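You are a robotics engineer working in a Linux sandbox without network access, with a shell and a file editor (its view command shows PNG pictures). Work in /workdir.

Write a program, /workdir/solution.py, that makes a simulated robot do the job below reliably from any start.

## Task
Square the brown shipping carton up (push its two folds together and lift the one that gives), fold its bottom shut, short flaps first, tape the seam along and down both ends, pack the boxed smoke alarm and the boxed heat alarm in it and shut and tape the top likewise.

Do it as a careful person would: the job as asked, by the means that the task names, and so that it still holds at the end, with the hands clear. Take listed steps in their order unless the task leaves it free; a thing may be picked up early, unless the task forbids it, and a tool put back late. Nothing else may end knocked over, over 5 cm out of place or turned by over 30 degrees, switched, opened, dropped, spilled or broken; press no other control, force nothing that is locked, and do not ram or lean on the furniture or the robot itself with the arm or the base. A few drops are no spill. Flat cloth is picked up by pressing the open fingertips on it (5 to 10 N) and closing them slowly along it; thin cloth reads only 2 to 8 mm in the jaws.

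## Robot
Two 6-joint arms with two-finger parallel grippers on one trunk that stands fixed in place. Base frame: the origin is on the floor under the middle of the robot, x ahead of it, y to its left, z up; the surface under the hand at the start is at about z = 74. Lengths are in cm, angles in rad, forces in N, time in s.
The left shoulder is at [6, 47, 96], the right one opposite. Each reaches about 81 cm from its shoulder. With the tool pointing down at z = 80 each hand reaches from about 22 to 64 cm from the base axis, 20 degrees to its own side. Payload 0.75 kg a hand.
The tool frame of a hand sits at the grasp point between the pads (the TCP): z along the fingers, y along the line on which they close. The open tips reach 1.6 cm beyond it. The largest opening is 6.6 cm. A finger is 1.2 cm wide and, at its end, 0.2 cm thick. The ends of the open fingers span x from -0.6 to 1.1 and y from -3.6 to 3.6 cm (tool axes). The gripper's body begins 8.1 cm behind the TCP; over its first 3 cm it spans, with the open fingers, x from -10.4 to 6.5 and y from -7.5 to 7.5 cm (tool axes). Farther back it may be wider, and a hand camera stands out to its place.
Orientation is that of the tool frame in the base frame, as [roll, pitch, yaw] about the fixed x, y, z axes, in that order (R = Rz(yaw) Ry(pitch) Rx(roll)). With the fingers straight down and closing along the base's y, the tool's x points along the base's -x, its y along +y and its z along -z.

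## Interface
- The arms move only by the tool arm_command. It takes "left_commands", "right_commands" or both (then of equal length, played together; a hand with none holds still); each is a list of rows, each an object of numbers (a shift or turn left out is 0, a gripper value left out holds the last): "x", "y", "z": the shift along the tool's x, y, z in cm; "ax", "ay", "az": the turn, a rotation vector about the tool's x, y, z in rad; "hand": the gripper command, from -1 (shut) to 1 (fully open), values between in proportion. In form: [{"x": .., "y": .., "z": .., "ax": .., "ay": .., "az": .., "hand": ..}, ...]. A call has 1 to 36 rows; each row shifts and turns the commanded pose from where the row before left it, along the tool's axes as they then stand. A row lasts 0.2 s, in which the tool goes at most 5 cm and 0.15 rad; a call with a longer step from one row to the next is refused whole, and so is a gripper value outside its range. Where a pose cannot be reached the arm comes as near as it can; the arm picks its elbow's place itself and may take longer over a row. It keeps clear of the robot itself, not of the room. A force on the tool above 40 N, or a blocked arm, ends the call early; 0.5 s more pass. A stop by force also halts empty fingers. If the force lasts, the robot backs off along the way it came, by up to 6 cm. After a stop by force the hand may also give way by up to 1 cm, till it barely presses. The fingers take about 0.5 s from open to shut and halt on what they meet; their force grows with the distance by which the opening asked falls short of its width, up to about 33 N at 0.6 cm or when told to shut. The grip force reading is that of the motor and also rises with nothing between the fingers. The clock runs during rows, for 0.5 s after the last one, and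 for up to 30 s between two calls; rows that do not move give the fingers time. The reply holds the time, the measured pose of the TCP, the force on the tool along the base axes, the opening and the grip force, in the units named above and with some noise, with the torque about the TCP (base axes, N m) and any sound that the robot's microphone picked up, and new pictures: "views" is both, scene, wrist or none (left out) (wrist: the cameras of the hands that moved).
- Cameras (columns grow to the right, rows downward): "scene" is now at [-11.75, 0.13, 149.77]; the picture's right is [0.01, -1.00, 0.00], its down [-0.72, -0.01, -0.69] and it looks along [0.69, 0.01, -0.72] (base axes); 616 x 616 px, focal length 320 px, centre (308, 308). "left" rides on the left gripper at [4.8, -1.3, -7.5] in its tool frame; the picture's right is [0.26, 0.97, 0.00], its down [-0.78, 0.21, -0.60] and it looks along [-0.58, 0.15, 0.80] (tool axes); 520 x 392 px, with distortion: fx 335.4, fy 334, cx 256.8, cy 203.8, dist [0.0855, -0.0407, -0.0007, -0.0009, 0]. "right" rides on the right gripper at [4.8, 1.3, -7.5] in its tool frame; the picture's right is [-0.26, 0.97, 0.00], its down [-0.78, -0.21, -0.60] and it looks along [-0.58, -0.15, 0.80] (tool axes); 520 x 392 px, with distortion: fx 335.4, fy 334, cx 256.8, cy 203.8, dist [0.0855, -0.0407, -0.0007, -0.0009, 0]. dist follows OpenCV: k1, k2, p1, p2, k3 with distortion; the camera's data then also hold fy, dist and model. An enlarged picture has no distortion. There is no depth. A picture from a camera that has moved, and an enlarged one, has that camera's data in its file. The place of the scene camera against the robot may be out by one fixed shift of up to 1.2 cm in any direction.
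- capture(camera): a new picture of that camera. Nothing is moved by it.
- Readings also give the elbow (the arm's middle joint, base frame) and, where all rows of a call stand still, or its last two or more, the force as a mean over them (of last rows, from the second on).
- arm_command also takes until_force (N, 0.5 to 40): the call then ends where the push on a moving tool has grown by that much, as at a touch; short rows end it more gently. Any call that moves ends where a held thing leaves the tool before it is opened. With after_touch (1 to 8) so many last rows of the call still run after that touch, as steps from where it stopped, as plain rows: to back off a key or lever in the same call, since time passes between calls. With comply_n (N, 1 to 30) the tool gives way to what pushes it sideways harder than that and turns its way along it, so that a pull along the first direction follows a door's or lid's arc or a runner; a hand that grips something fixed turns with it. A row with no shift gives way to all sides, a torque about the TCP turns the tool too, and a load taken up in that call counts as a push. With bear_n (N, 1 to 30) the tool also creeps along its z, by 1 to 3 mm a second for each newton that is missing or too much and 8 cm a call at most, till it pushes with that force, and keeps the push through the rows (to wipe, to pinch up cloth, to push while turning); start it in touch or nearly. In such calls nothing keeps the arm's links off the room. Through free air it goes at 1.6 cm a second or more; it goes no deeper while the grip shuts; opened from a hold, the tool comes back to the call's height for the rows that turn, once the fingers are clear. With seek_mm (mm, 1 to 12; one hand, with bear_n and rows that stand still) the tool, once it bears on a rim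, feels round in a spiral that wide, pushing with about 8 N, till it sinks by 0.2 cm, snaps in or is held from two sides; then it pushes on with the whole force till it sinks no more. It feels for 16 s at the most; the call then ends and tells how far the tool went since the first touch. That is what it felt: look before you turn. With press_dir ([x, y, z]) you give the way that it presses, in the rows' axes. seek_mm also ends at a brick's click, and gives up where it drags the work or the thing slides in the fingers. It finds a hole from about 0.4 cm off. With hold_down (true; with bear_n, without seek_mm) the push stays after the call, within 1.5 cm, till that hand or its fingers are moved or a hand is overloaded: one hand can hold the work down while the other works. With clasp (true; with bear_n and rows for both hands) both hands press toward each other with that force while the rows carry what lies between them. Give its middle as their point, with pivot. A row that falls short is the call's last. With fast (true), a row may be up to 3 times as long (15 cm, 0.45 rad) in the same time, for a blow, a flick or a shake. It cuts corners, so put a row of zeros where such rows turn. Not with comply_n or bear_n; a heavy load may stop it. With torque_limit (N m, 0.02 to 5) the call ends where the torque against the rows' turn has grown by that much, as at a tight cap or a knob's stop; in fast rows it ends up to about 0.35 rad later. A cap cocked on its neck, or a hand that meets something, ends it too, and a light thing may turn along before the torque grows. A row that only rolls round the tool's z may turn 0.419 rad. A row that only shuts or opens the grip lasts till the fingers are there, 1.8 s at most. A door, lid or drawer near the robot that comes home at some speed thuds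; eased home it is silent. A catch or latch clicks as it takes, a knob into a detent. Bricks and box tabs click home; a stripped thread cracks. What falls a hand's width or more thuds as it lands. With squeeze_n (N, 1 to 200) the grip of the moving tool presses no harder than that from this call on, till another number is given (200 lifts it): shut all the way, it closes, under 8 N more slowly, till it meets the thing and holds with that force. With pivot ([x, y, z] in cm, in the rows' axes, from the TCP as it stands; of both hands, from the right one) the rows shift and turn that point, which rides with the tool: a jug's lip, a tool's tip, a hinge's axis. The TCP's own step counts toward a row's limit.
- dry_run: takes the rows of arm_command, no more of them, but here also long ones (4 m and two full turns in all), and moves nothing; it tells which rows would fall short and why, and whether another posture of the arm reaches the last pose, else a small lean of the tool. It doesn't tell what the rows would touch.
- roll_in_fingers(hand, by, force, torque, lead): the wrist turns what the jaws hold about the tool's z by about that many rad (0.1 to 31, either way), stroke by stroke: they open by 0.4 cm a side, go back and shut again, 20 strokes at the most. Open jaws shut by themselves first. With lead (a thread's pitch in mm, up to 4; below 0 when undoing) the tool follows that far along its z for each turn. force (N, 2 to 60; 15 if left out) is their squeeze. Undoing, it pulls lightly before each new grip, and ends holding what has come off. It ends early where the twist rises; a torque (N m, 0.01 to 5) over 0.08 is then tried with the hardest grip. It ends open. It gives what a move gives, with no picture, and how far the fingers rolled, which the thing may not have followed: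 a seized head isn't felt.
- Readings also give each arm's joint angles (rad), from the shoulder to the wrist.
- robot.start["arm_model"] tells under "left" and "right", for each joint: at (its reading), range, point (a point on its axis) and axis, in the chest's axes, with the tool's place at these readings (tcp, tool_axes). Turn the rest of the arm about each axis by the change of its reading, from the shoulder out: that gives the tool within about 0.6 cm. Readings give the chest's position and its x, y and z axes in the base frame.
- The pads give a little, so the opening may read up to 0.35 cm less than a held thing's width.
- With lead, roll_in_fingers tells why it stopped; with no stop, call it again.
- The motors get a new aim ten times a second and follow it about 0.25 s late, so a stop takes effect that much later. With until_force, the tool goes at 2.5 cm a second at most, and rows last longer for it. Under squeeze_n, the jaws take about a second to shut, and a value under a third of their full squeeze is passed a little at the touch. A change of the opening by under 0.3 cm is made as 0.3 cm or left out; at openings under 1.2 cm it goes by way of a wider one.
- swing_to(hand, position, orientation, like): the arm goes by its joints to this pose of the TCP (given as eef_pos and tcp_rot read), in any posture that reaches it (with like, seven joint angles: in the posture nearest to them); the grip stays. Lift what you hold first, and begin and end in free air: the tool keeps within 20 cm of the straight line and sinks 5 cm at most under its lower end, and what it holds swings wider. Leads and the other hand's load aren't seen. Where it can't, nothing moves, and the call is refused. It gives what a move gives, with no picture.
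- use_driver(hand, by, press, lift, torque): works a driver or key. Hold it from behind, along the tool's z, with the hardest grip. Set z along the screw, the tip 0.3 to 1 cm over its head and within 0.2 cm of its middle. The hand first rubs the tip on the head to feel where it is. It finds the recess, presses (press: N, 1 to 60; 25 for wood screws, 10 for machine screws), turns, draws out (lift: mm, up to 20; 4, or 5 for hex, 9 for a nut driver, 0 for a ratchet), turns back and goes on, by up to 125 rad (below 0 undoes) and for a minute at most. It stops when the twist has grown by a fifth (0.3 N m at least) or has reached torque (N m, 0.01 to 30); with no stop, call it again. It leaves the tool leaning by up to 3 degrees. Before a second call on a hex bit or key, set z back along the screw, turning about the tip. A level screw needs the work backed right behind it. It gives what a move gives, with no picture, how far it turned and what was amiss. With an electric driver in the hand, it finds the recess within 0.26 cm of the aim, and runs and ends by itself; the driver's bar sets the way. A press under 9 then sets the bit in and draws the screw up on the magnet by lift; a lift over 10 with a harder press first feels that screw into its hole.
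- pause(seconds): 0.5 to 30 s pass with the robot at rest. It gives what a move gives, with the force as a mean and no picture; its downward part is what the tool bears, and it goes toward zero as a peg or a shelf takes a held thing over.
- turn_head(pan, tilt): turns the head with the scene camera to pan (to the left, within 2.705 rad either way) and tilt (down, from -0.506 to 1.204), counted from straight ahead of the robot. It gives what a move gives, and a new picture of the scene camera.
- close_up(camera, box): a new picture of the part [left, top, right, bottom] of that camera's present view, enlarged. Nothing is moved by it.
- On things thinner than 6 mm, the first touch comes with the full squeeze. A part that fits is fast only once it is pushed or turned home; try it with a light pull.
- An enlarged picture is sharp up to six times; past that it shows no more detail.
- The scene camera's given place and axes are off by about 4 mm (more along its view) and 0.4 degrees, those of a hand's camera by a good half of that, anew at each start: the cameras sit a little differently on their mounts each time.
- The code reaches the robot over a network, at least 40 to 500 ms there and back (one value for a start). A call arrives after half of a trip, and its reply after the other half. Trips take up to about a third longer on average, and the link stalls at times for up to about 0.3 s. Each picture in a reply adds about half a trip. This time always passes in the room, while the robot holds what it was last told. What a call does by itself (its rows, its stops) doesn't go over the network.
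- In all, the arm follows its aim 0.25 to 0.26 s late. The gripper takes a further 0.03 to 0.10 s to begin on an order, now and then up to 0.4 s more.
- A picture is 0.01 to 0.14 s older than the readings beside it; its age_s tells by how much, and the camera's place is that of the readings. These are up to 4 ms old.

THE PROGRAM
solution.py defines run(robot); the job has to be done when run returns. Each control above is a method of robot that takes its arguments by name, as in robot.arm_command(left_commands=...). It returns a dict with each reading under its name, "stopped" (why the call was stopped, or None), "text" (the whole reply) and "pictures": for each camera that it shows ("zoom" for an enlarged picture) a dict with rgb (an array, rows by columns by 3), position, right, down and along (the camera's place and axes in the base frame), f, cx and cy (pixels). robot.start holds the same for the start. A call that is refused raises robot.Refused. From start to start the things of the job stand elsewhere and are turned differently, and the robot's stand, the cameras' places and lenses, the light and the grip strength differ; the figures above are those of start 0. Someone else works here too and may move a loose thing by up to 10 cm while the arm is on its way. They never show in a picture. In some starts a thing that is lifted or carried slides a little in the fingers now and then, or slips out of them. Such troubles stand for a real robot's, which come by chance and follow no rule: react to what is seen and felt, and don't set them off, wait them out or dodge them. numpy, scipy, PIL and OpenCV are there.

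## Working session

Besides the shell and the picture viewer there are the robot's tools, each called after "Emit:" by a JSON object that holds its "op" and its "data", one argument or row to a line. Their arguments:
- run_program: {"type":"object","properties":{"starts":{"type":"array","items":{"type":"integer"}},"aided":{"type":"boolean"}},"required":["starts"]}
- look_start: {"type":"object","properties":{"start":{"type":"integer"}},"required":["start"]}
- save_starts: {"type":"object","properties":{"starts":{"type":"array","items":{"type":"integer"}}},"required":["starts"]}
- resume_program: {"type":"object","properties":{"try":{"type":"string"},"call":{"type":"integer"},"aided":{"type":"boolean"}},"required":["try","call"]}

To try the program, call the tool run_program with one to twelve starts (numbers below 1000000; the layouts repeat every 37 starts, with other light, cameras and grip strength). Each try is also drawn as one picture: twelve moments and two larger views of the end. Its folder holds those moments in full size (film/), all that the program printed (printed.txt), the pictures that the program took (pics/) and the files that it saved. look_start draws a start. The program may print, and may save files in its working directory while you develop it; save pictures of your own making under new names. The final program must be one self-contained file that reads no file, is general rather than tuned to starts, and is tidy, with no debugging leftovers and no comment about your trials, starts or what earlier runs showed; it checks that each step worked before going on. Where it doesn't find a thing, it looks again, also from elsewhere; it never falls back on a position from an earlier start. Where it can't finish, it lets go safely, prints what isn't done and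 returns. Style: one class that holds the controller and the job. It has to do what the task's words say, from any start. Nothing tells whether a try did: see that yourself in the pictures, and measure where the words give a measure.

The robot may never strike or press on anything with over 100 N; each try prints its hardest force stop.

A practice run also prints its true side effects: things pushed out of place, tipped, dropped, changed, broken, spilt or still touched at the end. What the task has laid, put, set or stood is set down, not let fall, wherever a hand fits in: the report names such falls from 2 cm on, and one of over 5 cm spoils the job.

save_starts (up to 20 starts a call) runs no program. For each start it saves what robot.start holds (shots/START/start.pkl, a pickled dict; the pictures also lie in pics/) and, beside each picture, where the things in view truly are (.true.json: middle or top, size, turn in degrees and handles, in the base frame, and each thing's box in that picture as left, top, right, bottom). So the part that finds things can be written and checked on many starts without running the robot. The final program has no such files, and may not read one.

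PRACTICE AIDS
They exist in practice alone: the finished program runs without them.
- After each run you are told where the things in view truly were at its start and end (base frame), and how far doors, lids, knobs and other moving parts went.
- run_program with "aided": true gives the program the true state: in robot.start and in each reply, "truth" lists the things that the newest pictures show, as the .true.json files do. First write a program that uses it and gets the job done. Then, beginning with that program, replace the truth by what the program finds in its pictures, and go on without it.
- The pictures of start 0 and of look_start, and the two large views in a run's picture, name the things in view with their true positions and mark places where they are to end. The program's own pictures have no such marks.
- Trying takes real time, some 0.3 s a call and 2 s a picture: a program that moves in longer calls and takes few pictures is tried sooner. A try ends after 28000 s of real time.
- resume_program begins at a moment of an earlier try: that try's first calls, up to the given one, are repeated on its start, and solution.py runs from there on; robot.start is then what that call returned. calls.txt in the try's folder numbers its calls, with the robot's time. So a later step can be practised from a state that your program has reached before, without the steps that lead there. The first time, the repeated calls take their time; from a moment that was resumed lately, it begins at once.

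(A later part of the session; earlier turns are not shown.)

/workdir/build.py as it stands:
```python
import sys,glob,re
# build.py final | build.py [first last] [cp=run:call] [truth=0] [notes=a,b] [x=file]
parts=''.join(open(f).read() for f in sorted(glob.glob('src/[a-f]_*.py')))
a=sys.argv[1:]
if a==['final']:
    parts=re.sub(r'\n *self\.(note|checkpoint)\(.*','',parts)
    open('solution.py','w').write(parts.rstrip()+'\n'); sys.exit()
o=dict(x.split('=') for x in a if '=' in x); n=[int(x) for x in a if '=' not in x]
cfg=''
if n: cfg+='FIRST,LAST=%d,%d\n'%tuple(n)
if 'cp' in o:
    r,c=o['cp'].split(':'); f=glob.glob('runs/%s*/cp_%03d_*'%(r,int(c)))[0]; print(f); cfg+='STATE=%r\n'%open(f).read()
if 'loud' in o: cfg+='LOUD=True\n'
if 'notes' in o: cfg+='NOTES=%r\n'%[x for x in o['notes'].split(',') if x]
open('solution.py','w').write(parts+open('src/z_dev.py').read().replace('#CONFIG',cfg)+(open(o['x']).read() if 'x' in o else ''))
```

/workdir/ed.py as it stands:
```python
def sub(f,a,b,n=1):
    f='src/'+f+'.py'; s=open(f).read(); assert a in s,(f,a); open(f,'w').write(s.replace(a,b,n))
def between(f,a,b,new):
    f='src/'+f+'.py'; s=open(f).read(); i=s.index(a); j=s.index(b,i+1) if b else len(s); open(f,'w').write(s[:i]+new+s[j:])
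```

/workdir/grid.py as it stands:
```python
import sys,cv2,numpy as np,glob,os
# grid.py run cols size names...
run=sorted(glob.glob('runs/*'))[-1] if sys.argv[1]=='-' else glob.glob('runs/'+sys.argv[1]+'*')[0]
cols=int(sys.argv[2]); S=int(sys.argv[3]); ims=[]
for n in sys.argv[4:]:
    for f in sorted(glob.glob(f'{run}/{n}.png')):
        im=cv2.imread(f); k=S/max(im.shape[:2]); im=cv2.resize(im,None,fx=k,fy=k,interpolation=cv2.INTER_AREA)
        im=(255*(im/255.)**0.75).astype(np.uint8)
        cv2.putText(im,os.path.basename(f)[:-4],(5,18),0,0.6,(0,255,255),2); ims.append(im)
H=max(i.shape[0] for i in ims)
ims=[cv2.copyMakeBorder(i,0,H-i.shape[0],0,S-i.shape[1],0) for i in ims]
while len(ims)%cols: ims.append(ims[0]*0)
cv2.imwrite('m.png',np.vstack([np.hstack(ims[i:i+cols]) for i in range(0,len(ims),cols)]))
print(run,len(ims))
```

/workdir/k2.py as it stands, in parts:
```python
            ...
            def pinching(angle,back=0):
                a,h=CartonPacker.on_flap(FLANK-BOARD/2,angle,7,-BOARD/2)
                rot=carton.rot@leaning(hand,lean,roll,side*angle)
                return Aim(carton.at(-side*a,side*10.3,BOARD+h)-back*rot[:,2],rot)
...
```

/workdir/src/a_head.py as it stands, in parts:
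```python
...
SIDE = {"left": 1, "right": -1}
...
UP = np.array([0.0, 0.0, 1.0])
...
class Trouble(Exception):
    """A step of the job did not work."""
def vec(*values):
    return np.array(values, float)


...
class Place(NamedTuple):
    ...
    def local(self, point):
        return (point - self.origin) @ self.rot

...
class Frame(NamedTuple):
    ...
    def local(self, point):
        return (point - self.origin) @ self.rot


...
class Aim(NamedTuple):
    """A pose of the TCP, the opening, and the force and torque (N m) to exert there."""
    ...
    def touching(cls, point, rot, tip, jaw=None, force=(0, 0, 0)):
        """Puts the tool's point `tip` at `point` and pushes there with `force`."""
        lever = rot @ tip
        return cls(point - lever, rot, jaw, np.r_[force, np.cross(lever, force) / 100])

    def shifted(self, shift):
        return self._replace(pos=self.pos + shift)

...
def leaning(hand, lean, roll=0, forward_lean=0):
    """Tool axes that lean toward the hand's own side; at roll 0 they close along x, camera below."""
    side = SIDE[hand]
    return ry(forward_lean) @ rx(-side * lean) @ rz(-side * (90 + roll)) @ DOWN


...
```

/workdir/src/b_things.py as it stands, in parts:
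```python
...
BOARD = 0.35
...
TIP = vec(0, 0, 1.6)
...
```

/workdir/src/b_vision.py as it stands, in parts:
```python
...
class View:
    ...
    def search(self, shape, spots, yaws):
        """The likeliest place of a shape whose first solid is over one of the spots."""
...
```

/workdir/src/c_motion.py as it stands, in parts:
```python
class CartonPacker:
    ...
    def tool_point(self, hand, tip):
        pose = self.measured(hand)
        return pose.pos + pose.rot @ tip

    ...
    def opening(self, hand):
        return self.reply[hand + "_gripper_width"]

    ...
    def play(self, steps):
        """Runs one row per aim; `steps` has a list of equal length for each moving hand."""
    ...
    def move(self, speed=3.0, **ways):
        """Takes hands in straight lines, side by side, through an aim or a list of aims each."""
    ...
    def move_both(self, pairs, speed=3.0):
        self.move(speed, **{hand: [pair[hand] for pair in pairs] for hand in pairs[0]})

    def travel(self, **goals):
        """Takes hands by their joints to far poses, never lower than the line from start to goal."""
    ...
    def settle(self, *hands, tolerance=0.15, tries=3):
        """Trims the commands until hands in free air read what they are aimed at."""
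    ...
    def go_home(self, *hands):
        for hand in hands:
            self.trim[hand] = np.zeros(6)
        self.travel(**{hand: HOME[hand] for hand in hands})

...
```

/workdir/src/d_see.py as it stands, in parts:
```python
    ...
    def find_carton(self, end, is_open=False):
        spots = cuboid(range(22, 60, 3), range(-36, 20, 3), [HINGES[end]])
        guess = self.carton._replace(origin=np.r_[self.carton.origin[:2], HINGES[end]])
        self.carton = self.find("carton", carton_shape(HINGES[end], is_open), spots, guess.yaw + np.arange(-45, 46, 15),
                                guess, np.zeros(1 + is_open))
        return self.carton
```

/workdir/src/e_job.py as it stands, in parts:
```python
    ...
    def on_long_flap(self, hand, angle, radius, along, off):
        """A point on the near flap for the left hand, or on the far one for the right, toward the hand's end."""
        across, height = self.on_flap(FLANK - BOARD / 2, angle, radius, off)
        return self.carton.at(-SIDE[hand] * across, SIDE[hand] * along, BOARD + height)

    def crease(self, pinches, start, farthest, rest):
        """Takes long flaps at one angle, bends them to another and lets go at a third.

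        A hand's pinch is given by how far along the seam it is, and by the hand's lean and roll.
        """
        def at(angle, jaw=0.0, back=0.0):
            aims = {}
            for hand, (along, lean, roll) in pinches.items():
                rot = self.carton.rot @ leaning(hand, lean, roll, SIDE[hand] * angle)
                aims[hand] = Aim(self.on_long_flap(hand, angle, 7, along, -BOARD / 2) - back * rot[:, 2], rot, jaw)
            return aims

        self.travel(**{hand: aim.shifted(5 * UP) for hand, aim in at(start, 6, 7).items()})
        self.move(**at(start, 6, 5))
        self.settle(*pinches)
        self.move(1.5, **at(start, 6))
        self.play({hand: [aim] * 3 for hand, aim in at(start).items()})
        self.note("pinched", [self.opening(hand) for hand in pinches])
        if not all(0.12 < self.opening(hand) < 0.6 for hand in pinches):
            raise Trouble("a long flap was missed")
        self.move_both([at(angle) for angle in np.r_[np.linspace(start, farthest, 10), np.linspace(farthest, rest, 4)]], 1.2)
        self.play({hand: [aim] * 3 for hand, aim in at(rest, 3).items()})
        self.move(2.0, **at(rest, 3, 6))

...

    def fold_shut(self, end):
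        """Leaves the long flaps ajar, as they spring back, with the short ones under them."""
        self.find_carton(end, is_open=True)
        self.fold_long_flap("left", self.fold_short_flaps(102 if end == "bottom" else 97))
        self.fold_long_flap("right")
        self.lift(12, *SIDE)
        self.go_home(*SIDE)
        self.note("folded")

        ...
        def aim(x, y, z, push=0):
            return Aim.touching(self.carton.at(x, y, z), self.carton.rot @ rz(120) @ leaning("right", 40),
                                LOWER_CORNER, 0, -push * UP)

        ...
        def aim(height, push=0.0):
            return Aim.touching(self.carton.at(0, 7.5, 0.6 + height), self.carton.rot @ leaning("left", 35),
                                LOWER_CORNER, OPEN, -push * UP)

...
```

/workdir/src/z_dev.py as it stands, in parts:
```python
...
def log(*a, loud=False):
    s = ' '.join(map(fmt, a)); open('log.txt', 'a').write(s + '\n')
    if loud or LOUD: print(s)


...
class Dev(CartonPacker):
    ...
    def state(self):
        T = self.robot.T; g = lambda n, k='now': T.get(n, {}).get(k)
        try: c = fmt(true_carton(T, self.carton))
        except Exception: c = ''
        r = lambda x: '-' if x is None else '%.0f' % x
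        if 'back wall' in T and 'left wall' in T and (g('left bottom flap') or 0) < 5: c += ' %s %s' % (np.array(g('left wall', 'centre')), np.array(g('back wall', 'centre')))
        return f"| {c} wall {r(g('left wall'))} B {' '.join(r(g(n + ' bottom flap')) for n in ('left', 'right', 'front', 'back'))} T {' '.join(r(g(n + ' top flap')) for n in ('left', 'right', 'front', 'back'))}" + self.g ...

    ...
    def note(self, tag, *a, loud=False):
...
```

View /workdir/m.png

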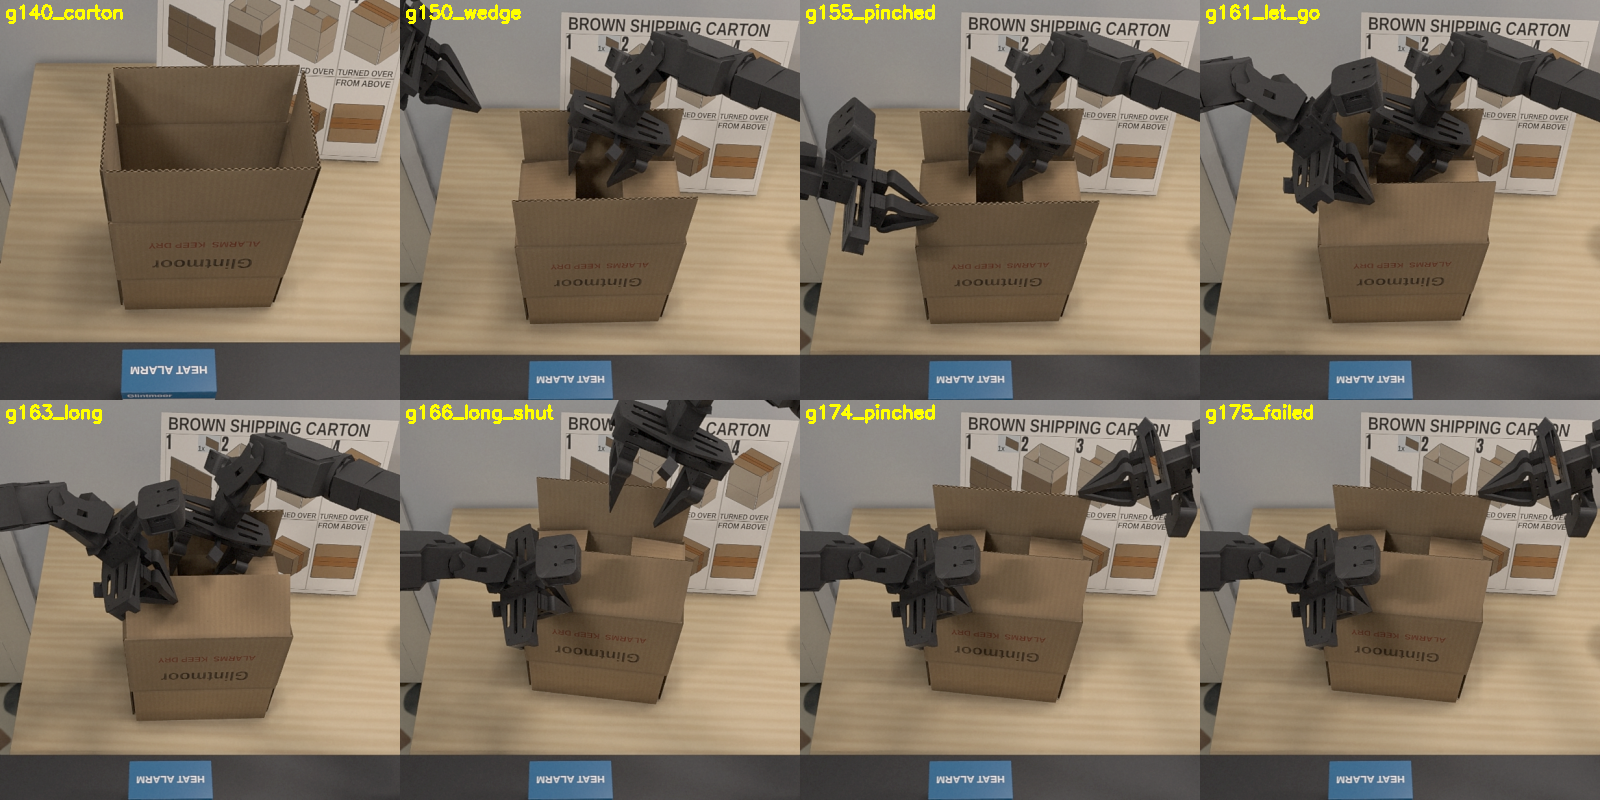

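```bash
cd /workdir; cat > /tmp/e.py <<'EOF'
import sys; sys.path.insert(0,'/workdir')
from ed import *
between('e_job','    def crease(self','    def fold_shut','''    def pinching(self, hand, grasp, angle, jaw=0.0, back=0.0):
        """A grasp of a long flap is given by how far along the seam it is, and by the hand's lean and roll."""
        along, lean, roll = grasp
        rot = self.carton.rot @ leaning(hand, lean, roll, SIDE[hand] * angle)
        return Aim(self.on_long_flap(hand, angle, 7.3, along, -BOARD / 2) - back * rot[:, 2], rot, jaw)

    def crease(self, grasp, angles, *hands):
        """Takes long flaps between the pads at the first angle and bends them through the others."""
        def at(*args):
            return {hand: self.pinching(hand, grasp, *args) for hand in hands}

        self.travel(**{hand: aim.shifted(5 * UP) for hand, aim in at(angles[0], 6, 7).items()})
        self.move(**at(angles[0], 6, 5))
        self.settle(*hands)
        self.move(1.5, **at(angles[0], 6))
        self.play({hand: [aim] * 3 for hand, aim in at(angles[0]).items()})
        self.note("pinched", [self.opening(hand) for hand in hands])
        if not all(0.12 < self.opening(hand) < 0.6 for hand in hands):
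            raise Trouble("a long flap was missed")
        self.move_both([at(angle) for angle in angles], 1.2)

    def spread_long_flaps(self, end):
        """Bends them outward, so that they stand in the way of neither a box nor the short flaps."""
        grasp = 7, 30, 0
        self.find_carton(end, is_open=True)
        self.crease(grasp, (0, -7, -15, -22, -15, -9), *SIDE)
        self.play({hand: [self.pinching(hand, grasp, -9, 3)] * 3 for hand in SIDE})
        self.move(2.0, **{hand: self.pinching(hand, grasp, -9, 3, 6) for hand in SIDE})
        self.go_home(*SIDE)
        self.note("spread")

    def fold_long_flap(self, hand, withdrawal=None):
        """Folds the hand's flap and leaves the hand on it.

        A flap that is merely pushed takes the light carton along. So it is bent between the pads,
        and then pressed down by the outer finger while the inner one stands before its rim.
        """
        carton, side = self.carton, SIDE[hand]
        grasp = 10.3, 64, 90 - 90 * side

        def pressing(angle, forward_lean, jaw, push):
            rot = carton.rot @ leaning(hand, *grasp[1:], side * forward_lean)
            return Aim.touching(self.on_long_flap(hand, angle, 6.1, 9.1, 0), rot,
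                                TIP + side * vec(0.6, -jaw / 2, 0), jaw, -push * UP)

        self.crease(grasp, range(-5, 61, 5), hand)
        self.note("long creased")
        self.move(1.0, **{hand: [pressing(61, 56, 1.3, 2), pressing(63, 38, 2.1, 3), pressing(67, 15, 2.9, 4),
                                 pressing(74, 5, 2.9, 4)]})
        self.note("long", carton.local(self.tool_point(hand, TIP)))
        if withdrawal:
            self.move(1.5, right=withdrawal)
        self.move(0.7, **{hand: [pressing(82, 0, 2.9, 6), pressing(90, 0, 2.9, 8), pressing(90, 0, 1.3, 8)]})
        self.note("long shut", carton.local(self.tool_point(hand, TIP)))

''')
sub('z_dev',"and (g('left bottom flap') or 0) < 5","and abs(g('left wall', 'centre')[2] - 88.9) > 0.5 and (g('left bottom flap') or 0) < 5")
EOF
python3 /tmp/e.py && python3 build.py 4 4 cp=092_start8:138 notes=long,folded
```

```text
runs/092_start8/cp_138_4_folding_the_bottom_shut.b64
```

Emit:
{"op": "resume_program", "data": {
  "try": "092_start8",
  "call": 138,
  "aided": true
}}

```text
start 8: the program ran to its end; ended at 299 s after 35 calls; force stops 0; side effects: sh smoke is still touched; sh heat is still touched; picture: runs/097_start8/film.png
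truly, at the start (base frame, cm): brown shipping carton middle [43.1, -10.9, 74.2], turned -87.0 degrees; boxed smoke alarm middle [37.8, 15.8, 79.2], turned 49.0 degrees; brown shipping carton inside top [37.4, -11.1, 82.8], turned -87.0 degrees; boxed heat alarm middle [59.3, 13.3, 79.2], turned 152.0 degrees; brown shipping carton left bottom flap middle [32.7, -7.9, 74.9], turned to 0.0 degrees (shut 90.0, open 0.0); brown shipping carton front bottom flap middle [32.5, -11.4, 74.2], turned to 0.0 degrees (shut 90.0, open 0.0); brown shipping carton left wall middle [42.9, -7.4, 74.9], turned to 2.0 degrees (shut 90.0, open 0.0); brown shipping carton back bottom flap middle [33.4, -28.4, 75.2], turned to 0.0 degrees (shut 90.0, open 0.0); brown shipping carton back wall middle [44.0, -27.8, 75.2], turned to 178.0 degrees (shut 90.0, open 0.0); brown shipping carton left top flap middle [53.2, -6.8, 74.9], turned to 0.0 degrees (shut 90.0, open 0.0); brown shipping carton front top flap middle [53.7, -10.3, 74.2], turned to 0.0 degrees (shut 90.0, open 0.0)
truly, at the end (base frame, cm): brown shipping carton middle [29.0, -5.0, 88.9], turned -92.0 degrees; boxed smoke alarm middle [-1.9, -0.5, 88.5], turned -89.0 degrees; boxed heat alarm middle [9.1, -0.4, 88.5], turned 90.0 degrees; brown shipping carton right bottom flap middle [37.4, -13.2, 95.0], turned to 87.3 degrees (shut 90.0, open 0.0); brown shipping carton right wall middle [37.2, -17.5, 88.9], turned to 90.0 degrees (shut 90.0, open 0.0); brown shipping carton front bottom flap middle [32.3, -5.1, 98.0], turned to 50.4 degrees (shut 90.0, open 0.0); brown shipping carton back bottom flap middle [43.2, -5.5, 98.2], turned to 46.8 degrees (shut 90.0, open 0.0); red tape gun middle [42.4, -53.8, 76.9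], turned 5.0 degrees; brown shipping carton right top flap middle [37.2, -17.5, 78.7], turned to -0.0 degrees (shut 90.0, open 0.0); brown shipping carton left wall middle [38.2, 6.9, 88.9], turned to 90.0 degrees (shut 90.0, open 0.0); brown shipping carton left bottom flap middle [38.0, 2.6, 95.0], turned to 87.3 degrees (shut 90.0, open 0.0); brown shipping carton back wall middle [46.4, -5.7, 88.9], turned to 90.0 degrees (shut 90.0, open 0.0)
truly, parts that move: brown shipping carton left bottom flap turns from 90 (shut) to 0 (open) degrees: 0 at the start, 0 to 101.1 on the way, 87.3 at the end; brown shipping carton front bottom flap turns from 90 (shut) to 0 (open) degrees: 0 at the start, -4.3 to 90.3 on the way, 50.4 at the end; brown shipping carton left wall turns from 90 (shut) to 0 (open) degrees: 2 at the start, 2 to 90.4 on the way, 90 at the end; brown shipping carton back bottom flap turns from 90 (shut) to 0 (open) degrees: 0 at the start, -3.3 to 90.1 on the way, 46.8 at the end; brown shipping carton back wall turns from 90 (shut) to 0 (open) degrees: 178 at the start, 89.6 to 178 on the way, 90 at the end; brown shipping carton left top flap turns from 90 (shut) to 0 (open) degrees: 0 at the start, 0 to 0 on the way, 0 at the end; brown shipping carton front top flap turns from 90 (shut) to 0 (open) degrees: 0 at the start, -2.3 to 2.5 on the way, 0.2 at the end; brown shipping carton right bottom flap turns from 90 (shut) to 0 (open) degrees: 0 at the start, 0 to 96.6 on the way, 87.3 at the end
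173 end  | (37.7 -5.3 88.9|-2) wall 90 B 87 87 50 47 T - -0 - -
```

```bash
cd /workdir; cut -c1-220 runs/097_start8/log.txt; python3 grid.py 097_start8 4 400 'g*'
```

```text
== 138 t=230 4 folding the bottom shut
140 seen carton (37.8 -5.0 94.8|1) 0.93  ERR 0.43 0.15 -0.6 | (37.4 -5.1 88.9|1) wall 88 B 0 0 0 0 T - -0 - -
145 short  
146 released  
148 wedge [5.19 4.88 1.18]  
152 pinched [0.25]  
154 long creased  | (38.2 -5.0 88.9|2) wall 90 B 88 91 54 3 T 0 -0 0 6
156 long [-1.65  8.69  3.38]  | (38.4 -5.1 88.9|2) wall 90 B 88 91 67 4 T 0 -0 -0 6
159 long shut [-1.98  8.96  1.37]  | (37.8 -5.2 88.9|1) wall 90 B 90 90 90 1 T 0 -0 2 2
163 pinched [0.25]  
165 long creased  | (37.9 -5.3 88.9|1) wall 90 B 90 90 90 58 T 0 -0 1 2
167 long [ 1.42 -8.99  2.76]  | (37.8 -5.3 88.9|1) wall 90 B 90 90 90 68 T 0 -0 2 0
169 long shut [ 1.26 -8.69  0.7 ]  | (38.5 -5.3 88.9|1) wall 90 B 90 90 90 90 T 0 -0 -2 5
172 folded  | (37.7 -5.3 88.9|-2) wall 90 B 87 87 50 47 T - -0 - -
== 172 t=299 5 end
173 end  | (37.7 -5.3 88.9|-2) wall 90 B 87 87 50 47 T - -0 - -
runs/097_start8 12
```

View /workdir/m.png

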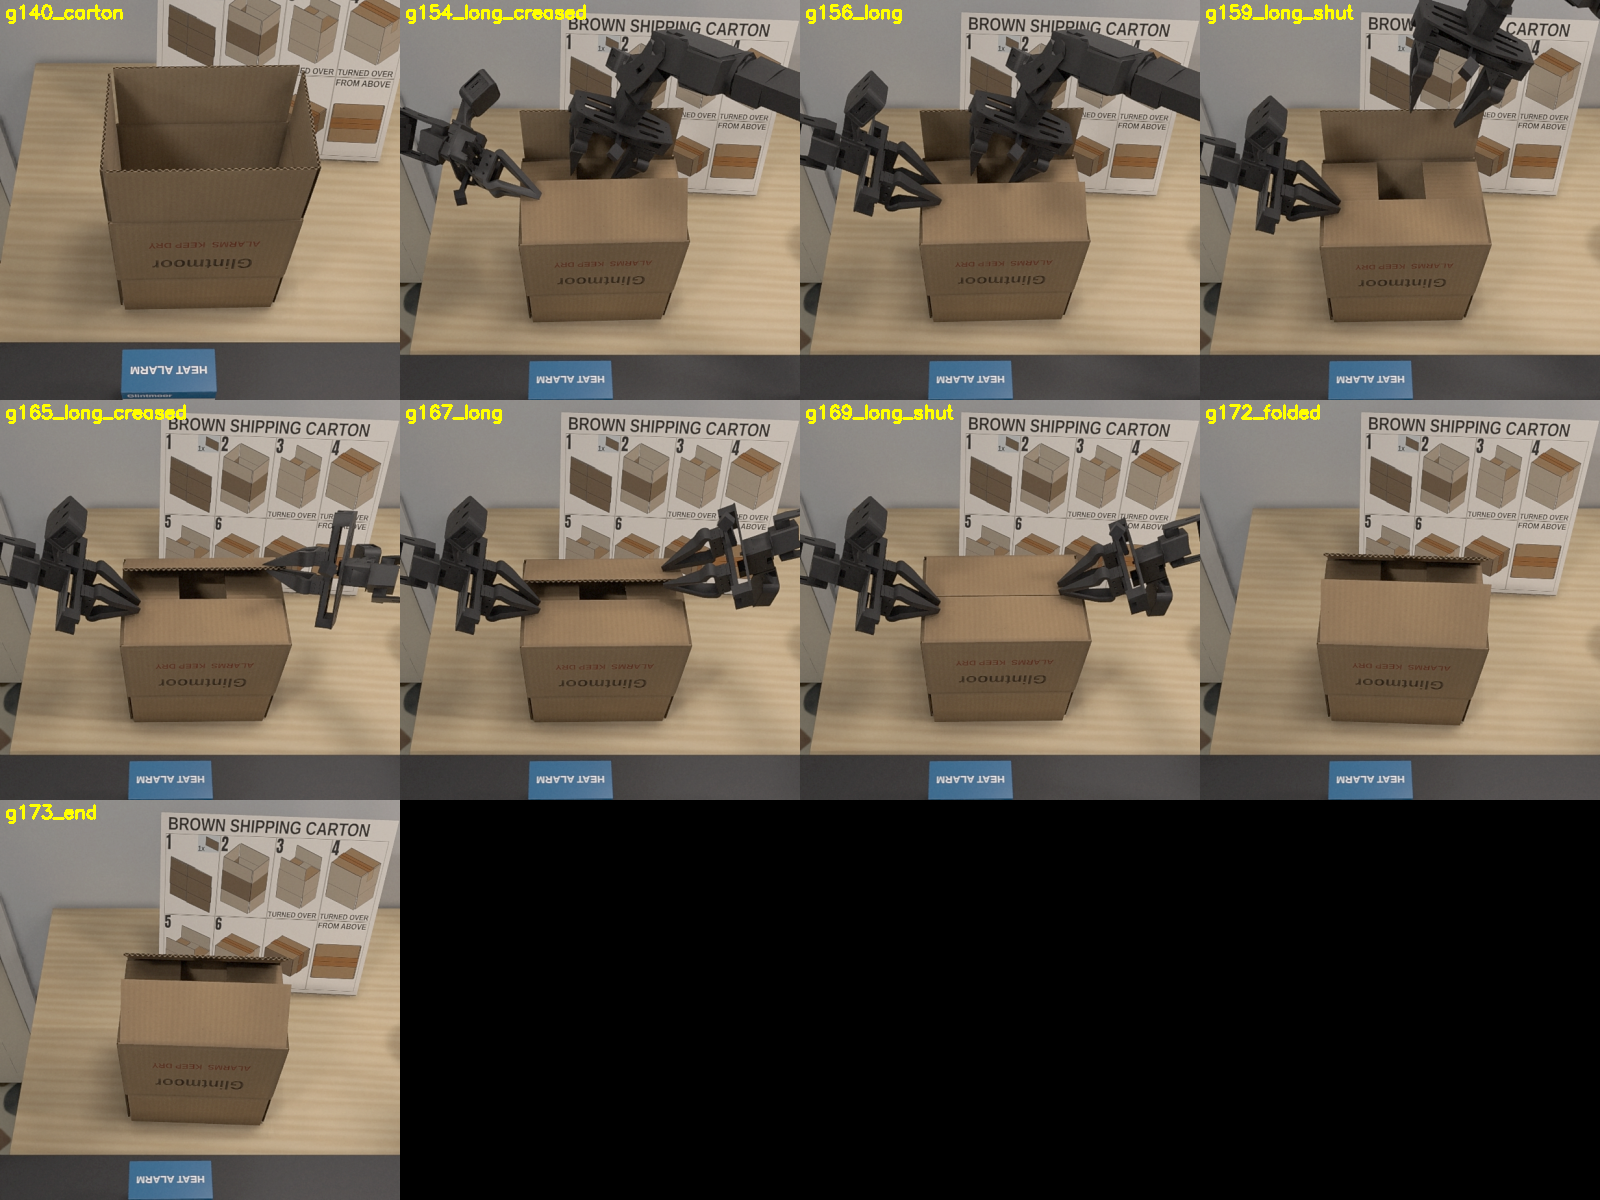

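```bash
cd /workdir
cat > lg.py <<'EOF'
import sys,glob,re
# lg.py RUN [regex] : the lines of each start's log that match
for f in sorted(glob.glob('runs/%s_*/log.txt'%sys.argv[1])):
    print('---',f.split('/')[1])
    for l in open(f):
        if re.search(sys.argv[2] if len(sys.argv)>2 else 'retry|FAILED|failed|HEARD|TEXT|end ',l): print(l.rstrip()[:int(sys.argv[3]) if len(sys.argv)>3 else 200])
EOF
python3 build.py notes=x
```

```text
(no output)
```

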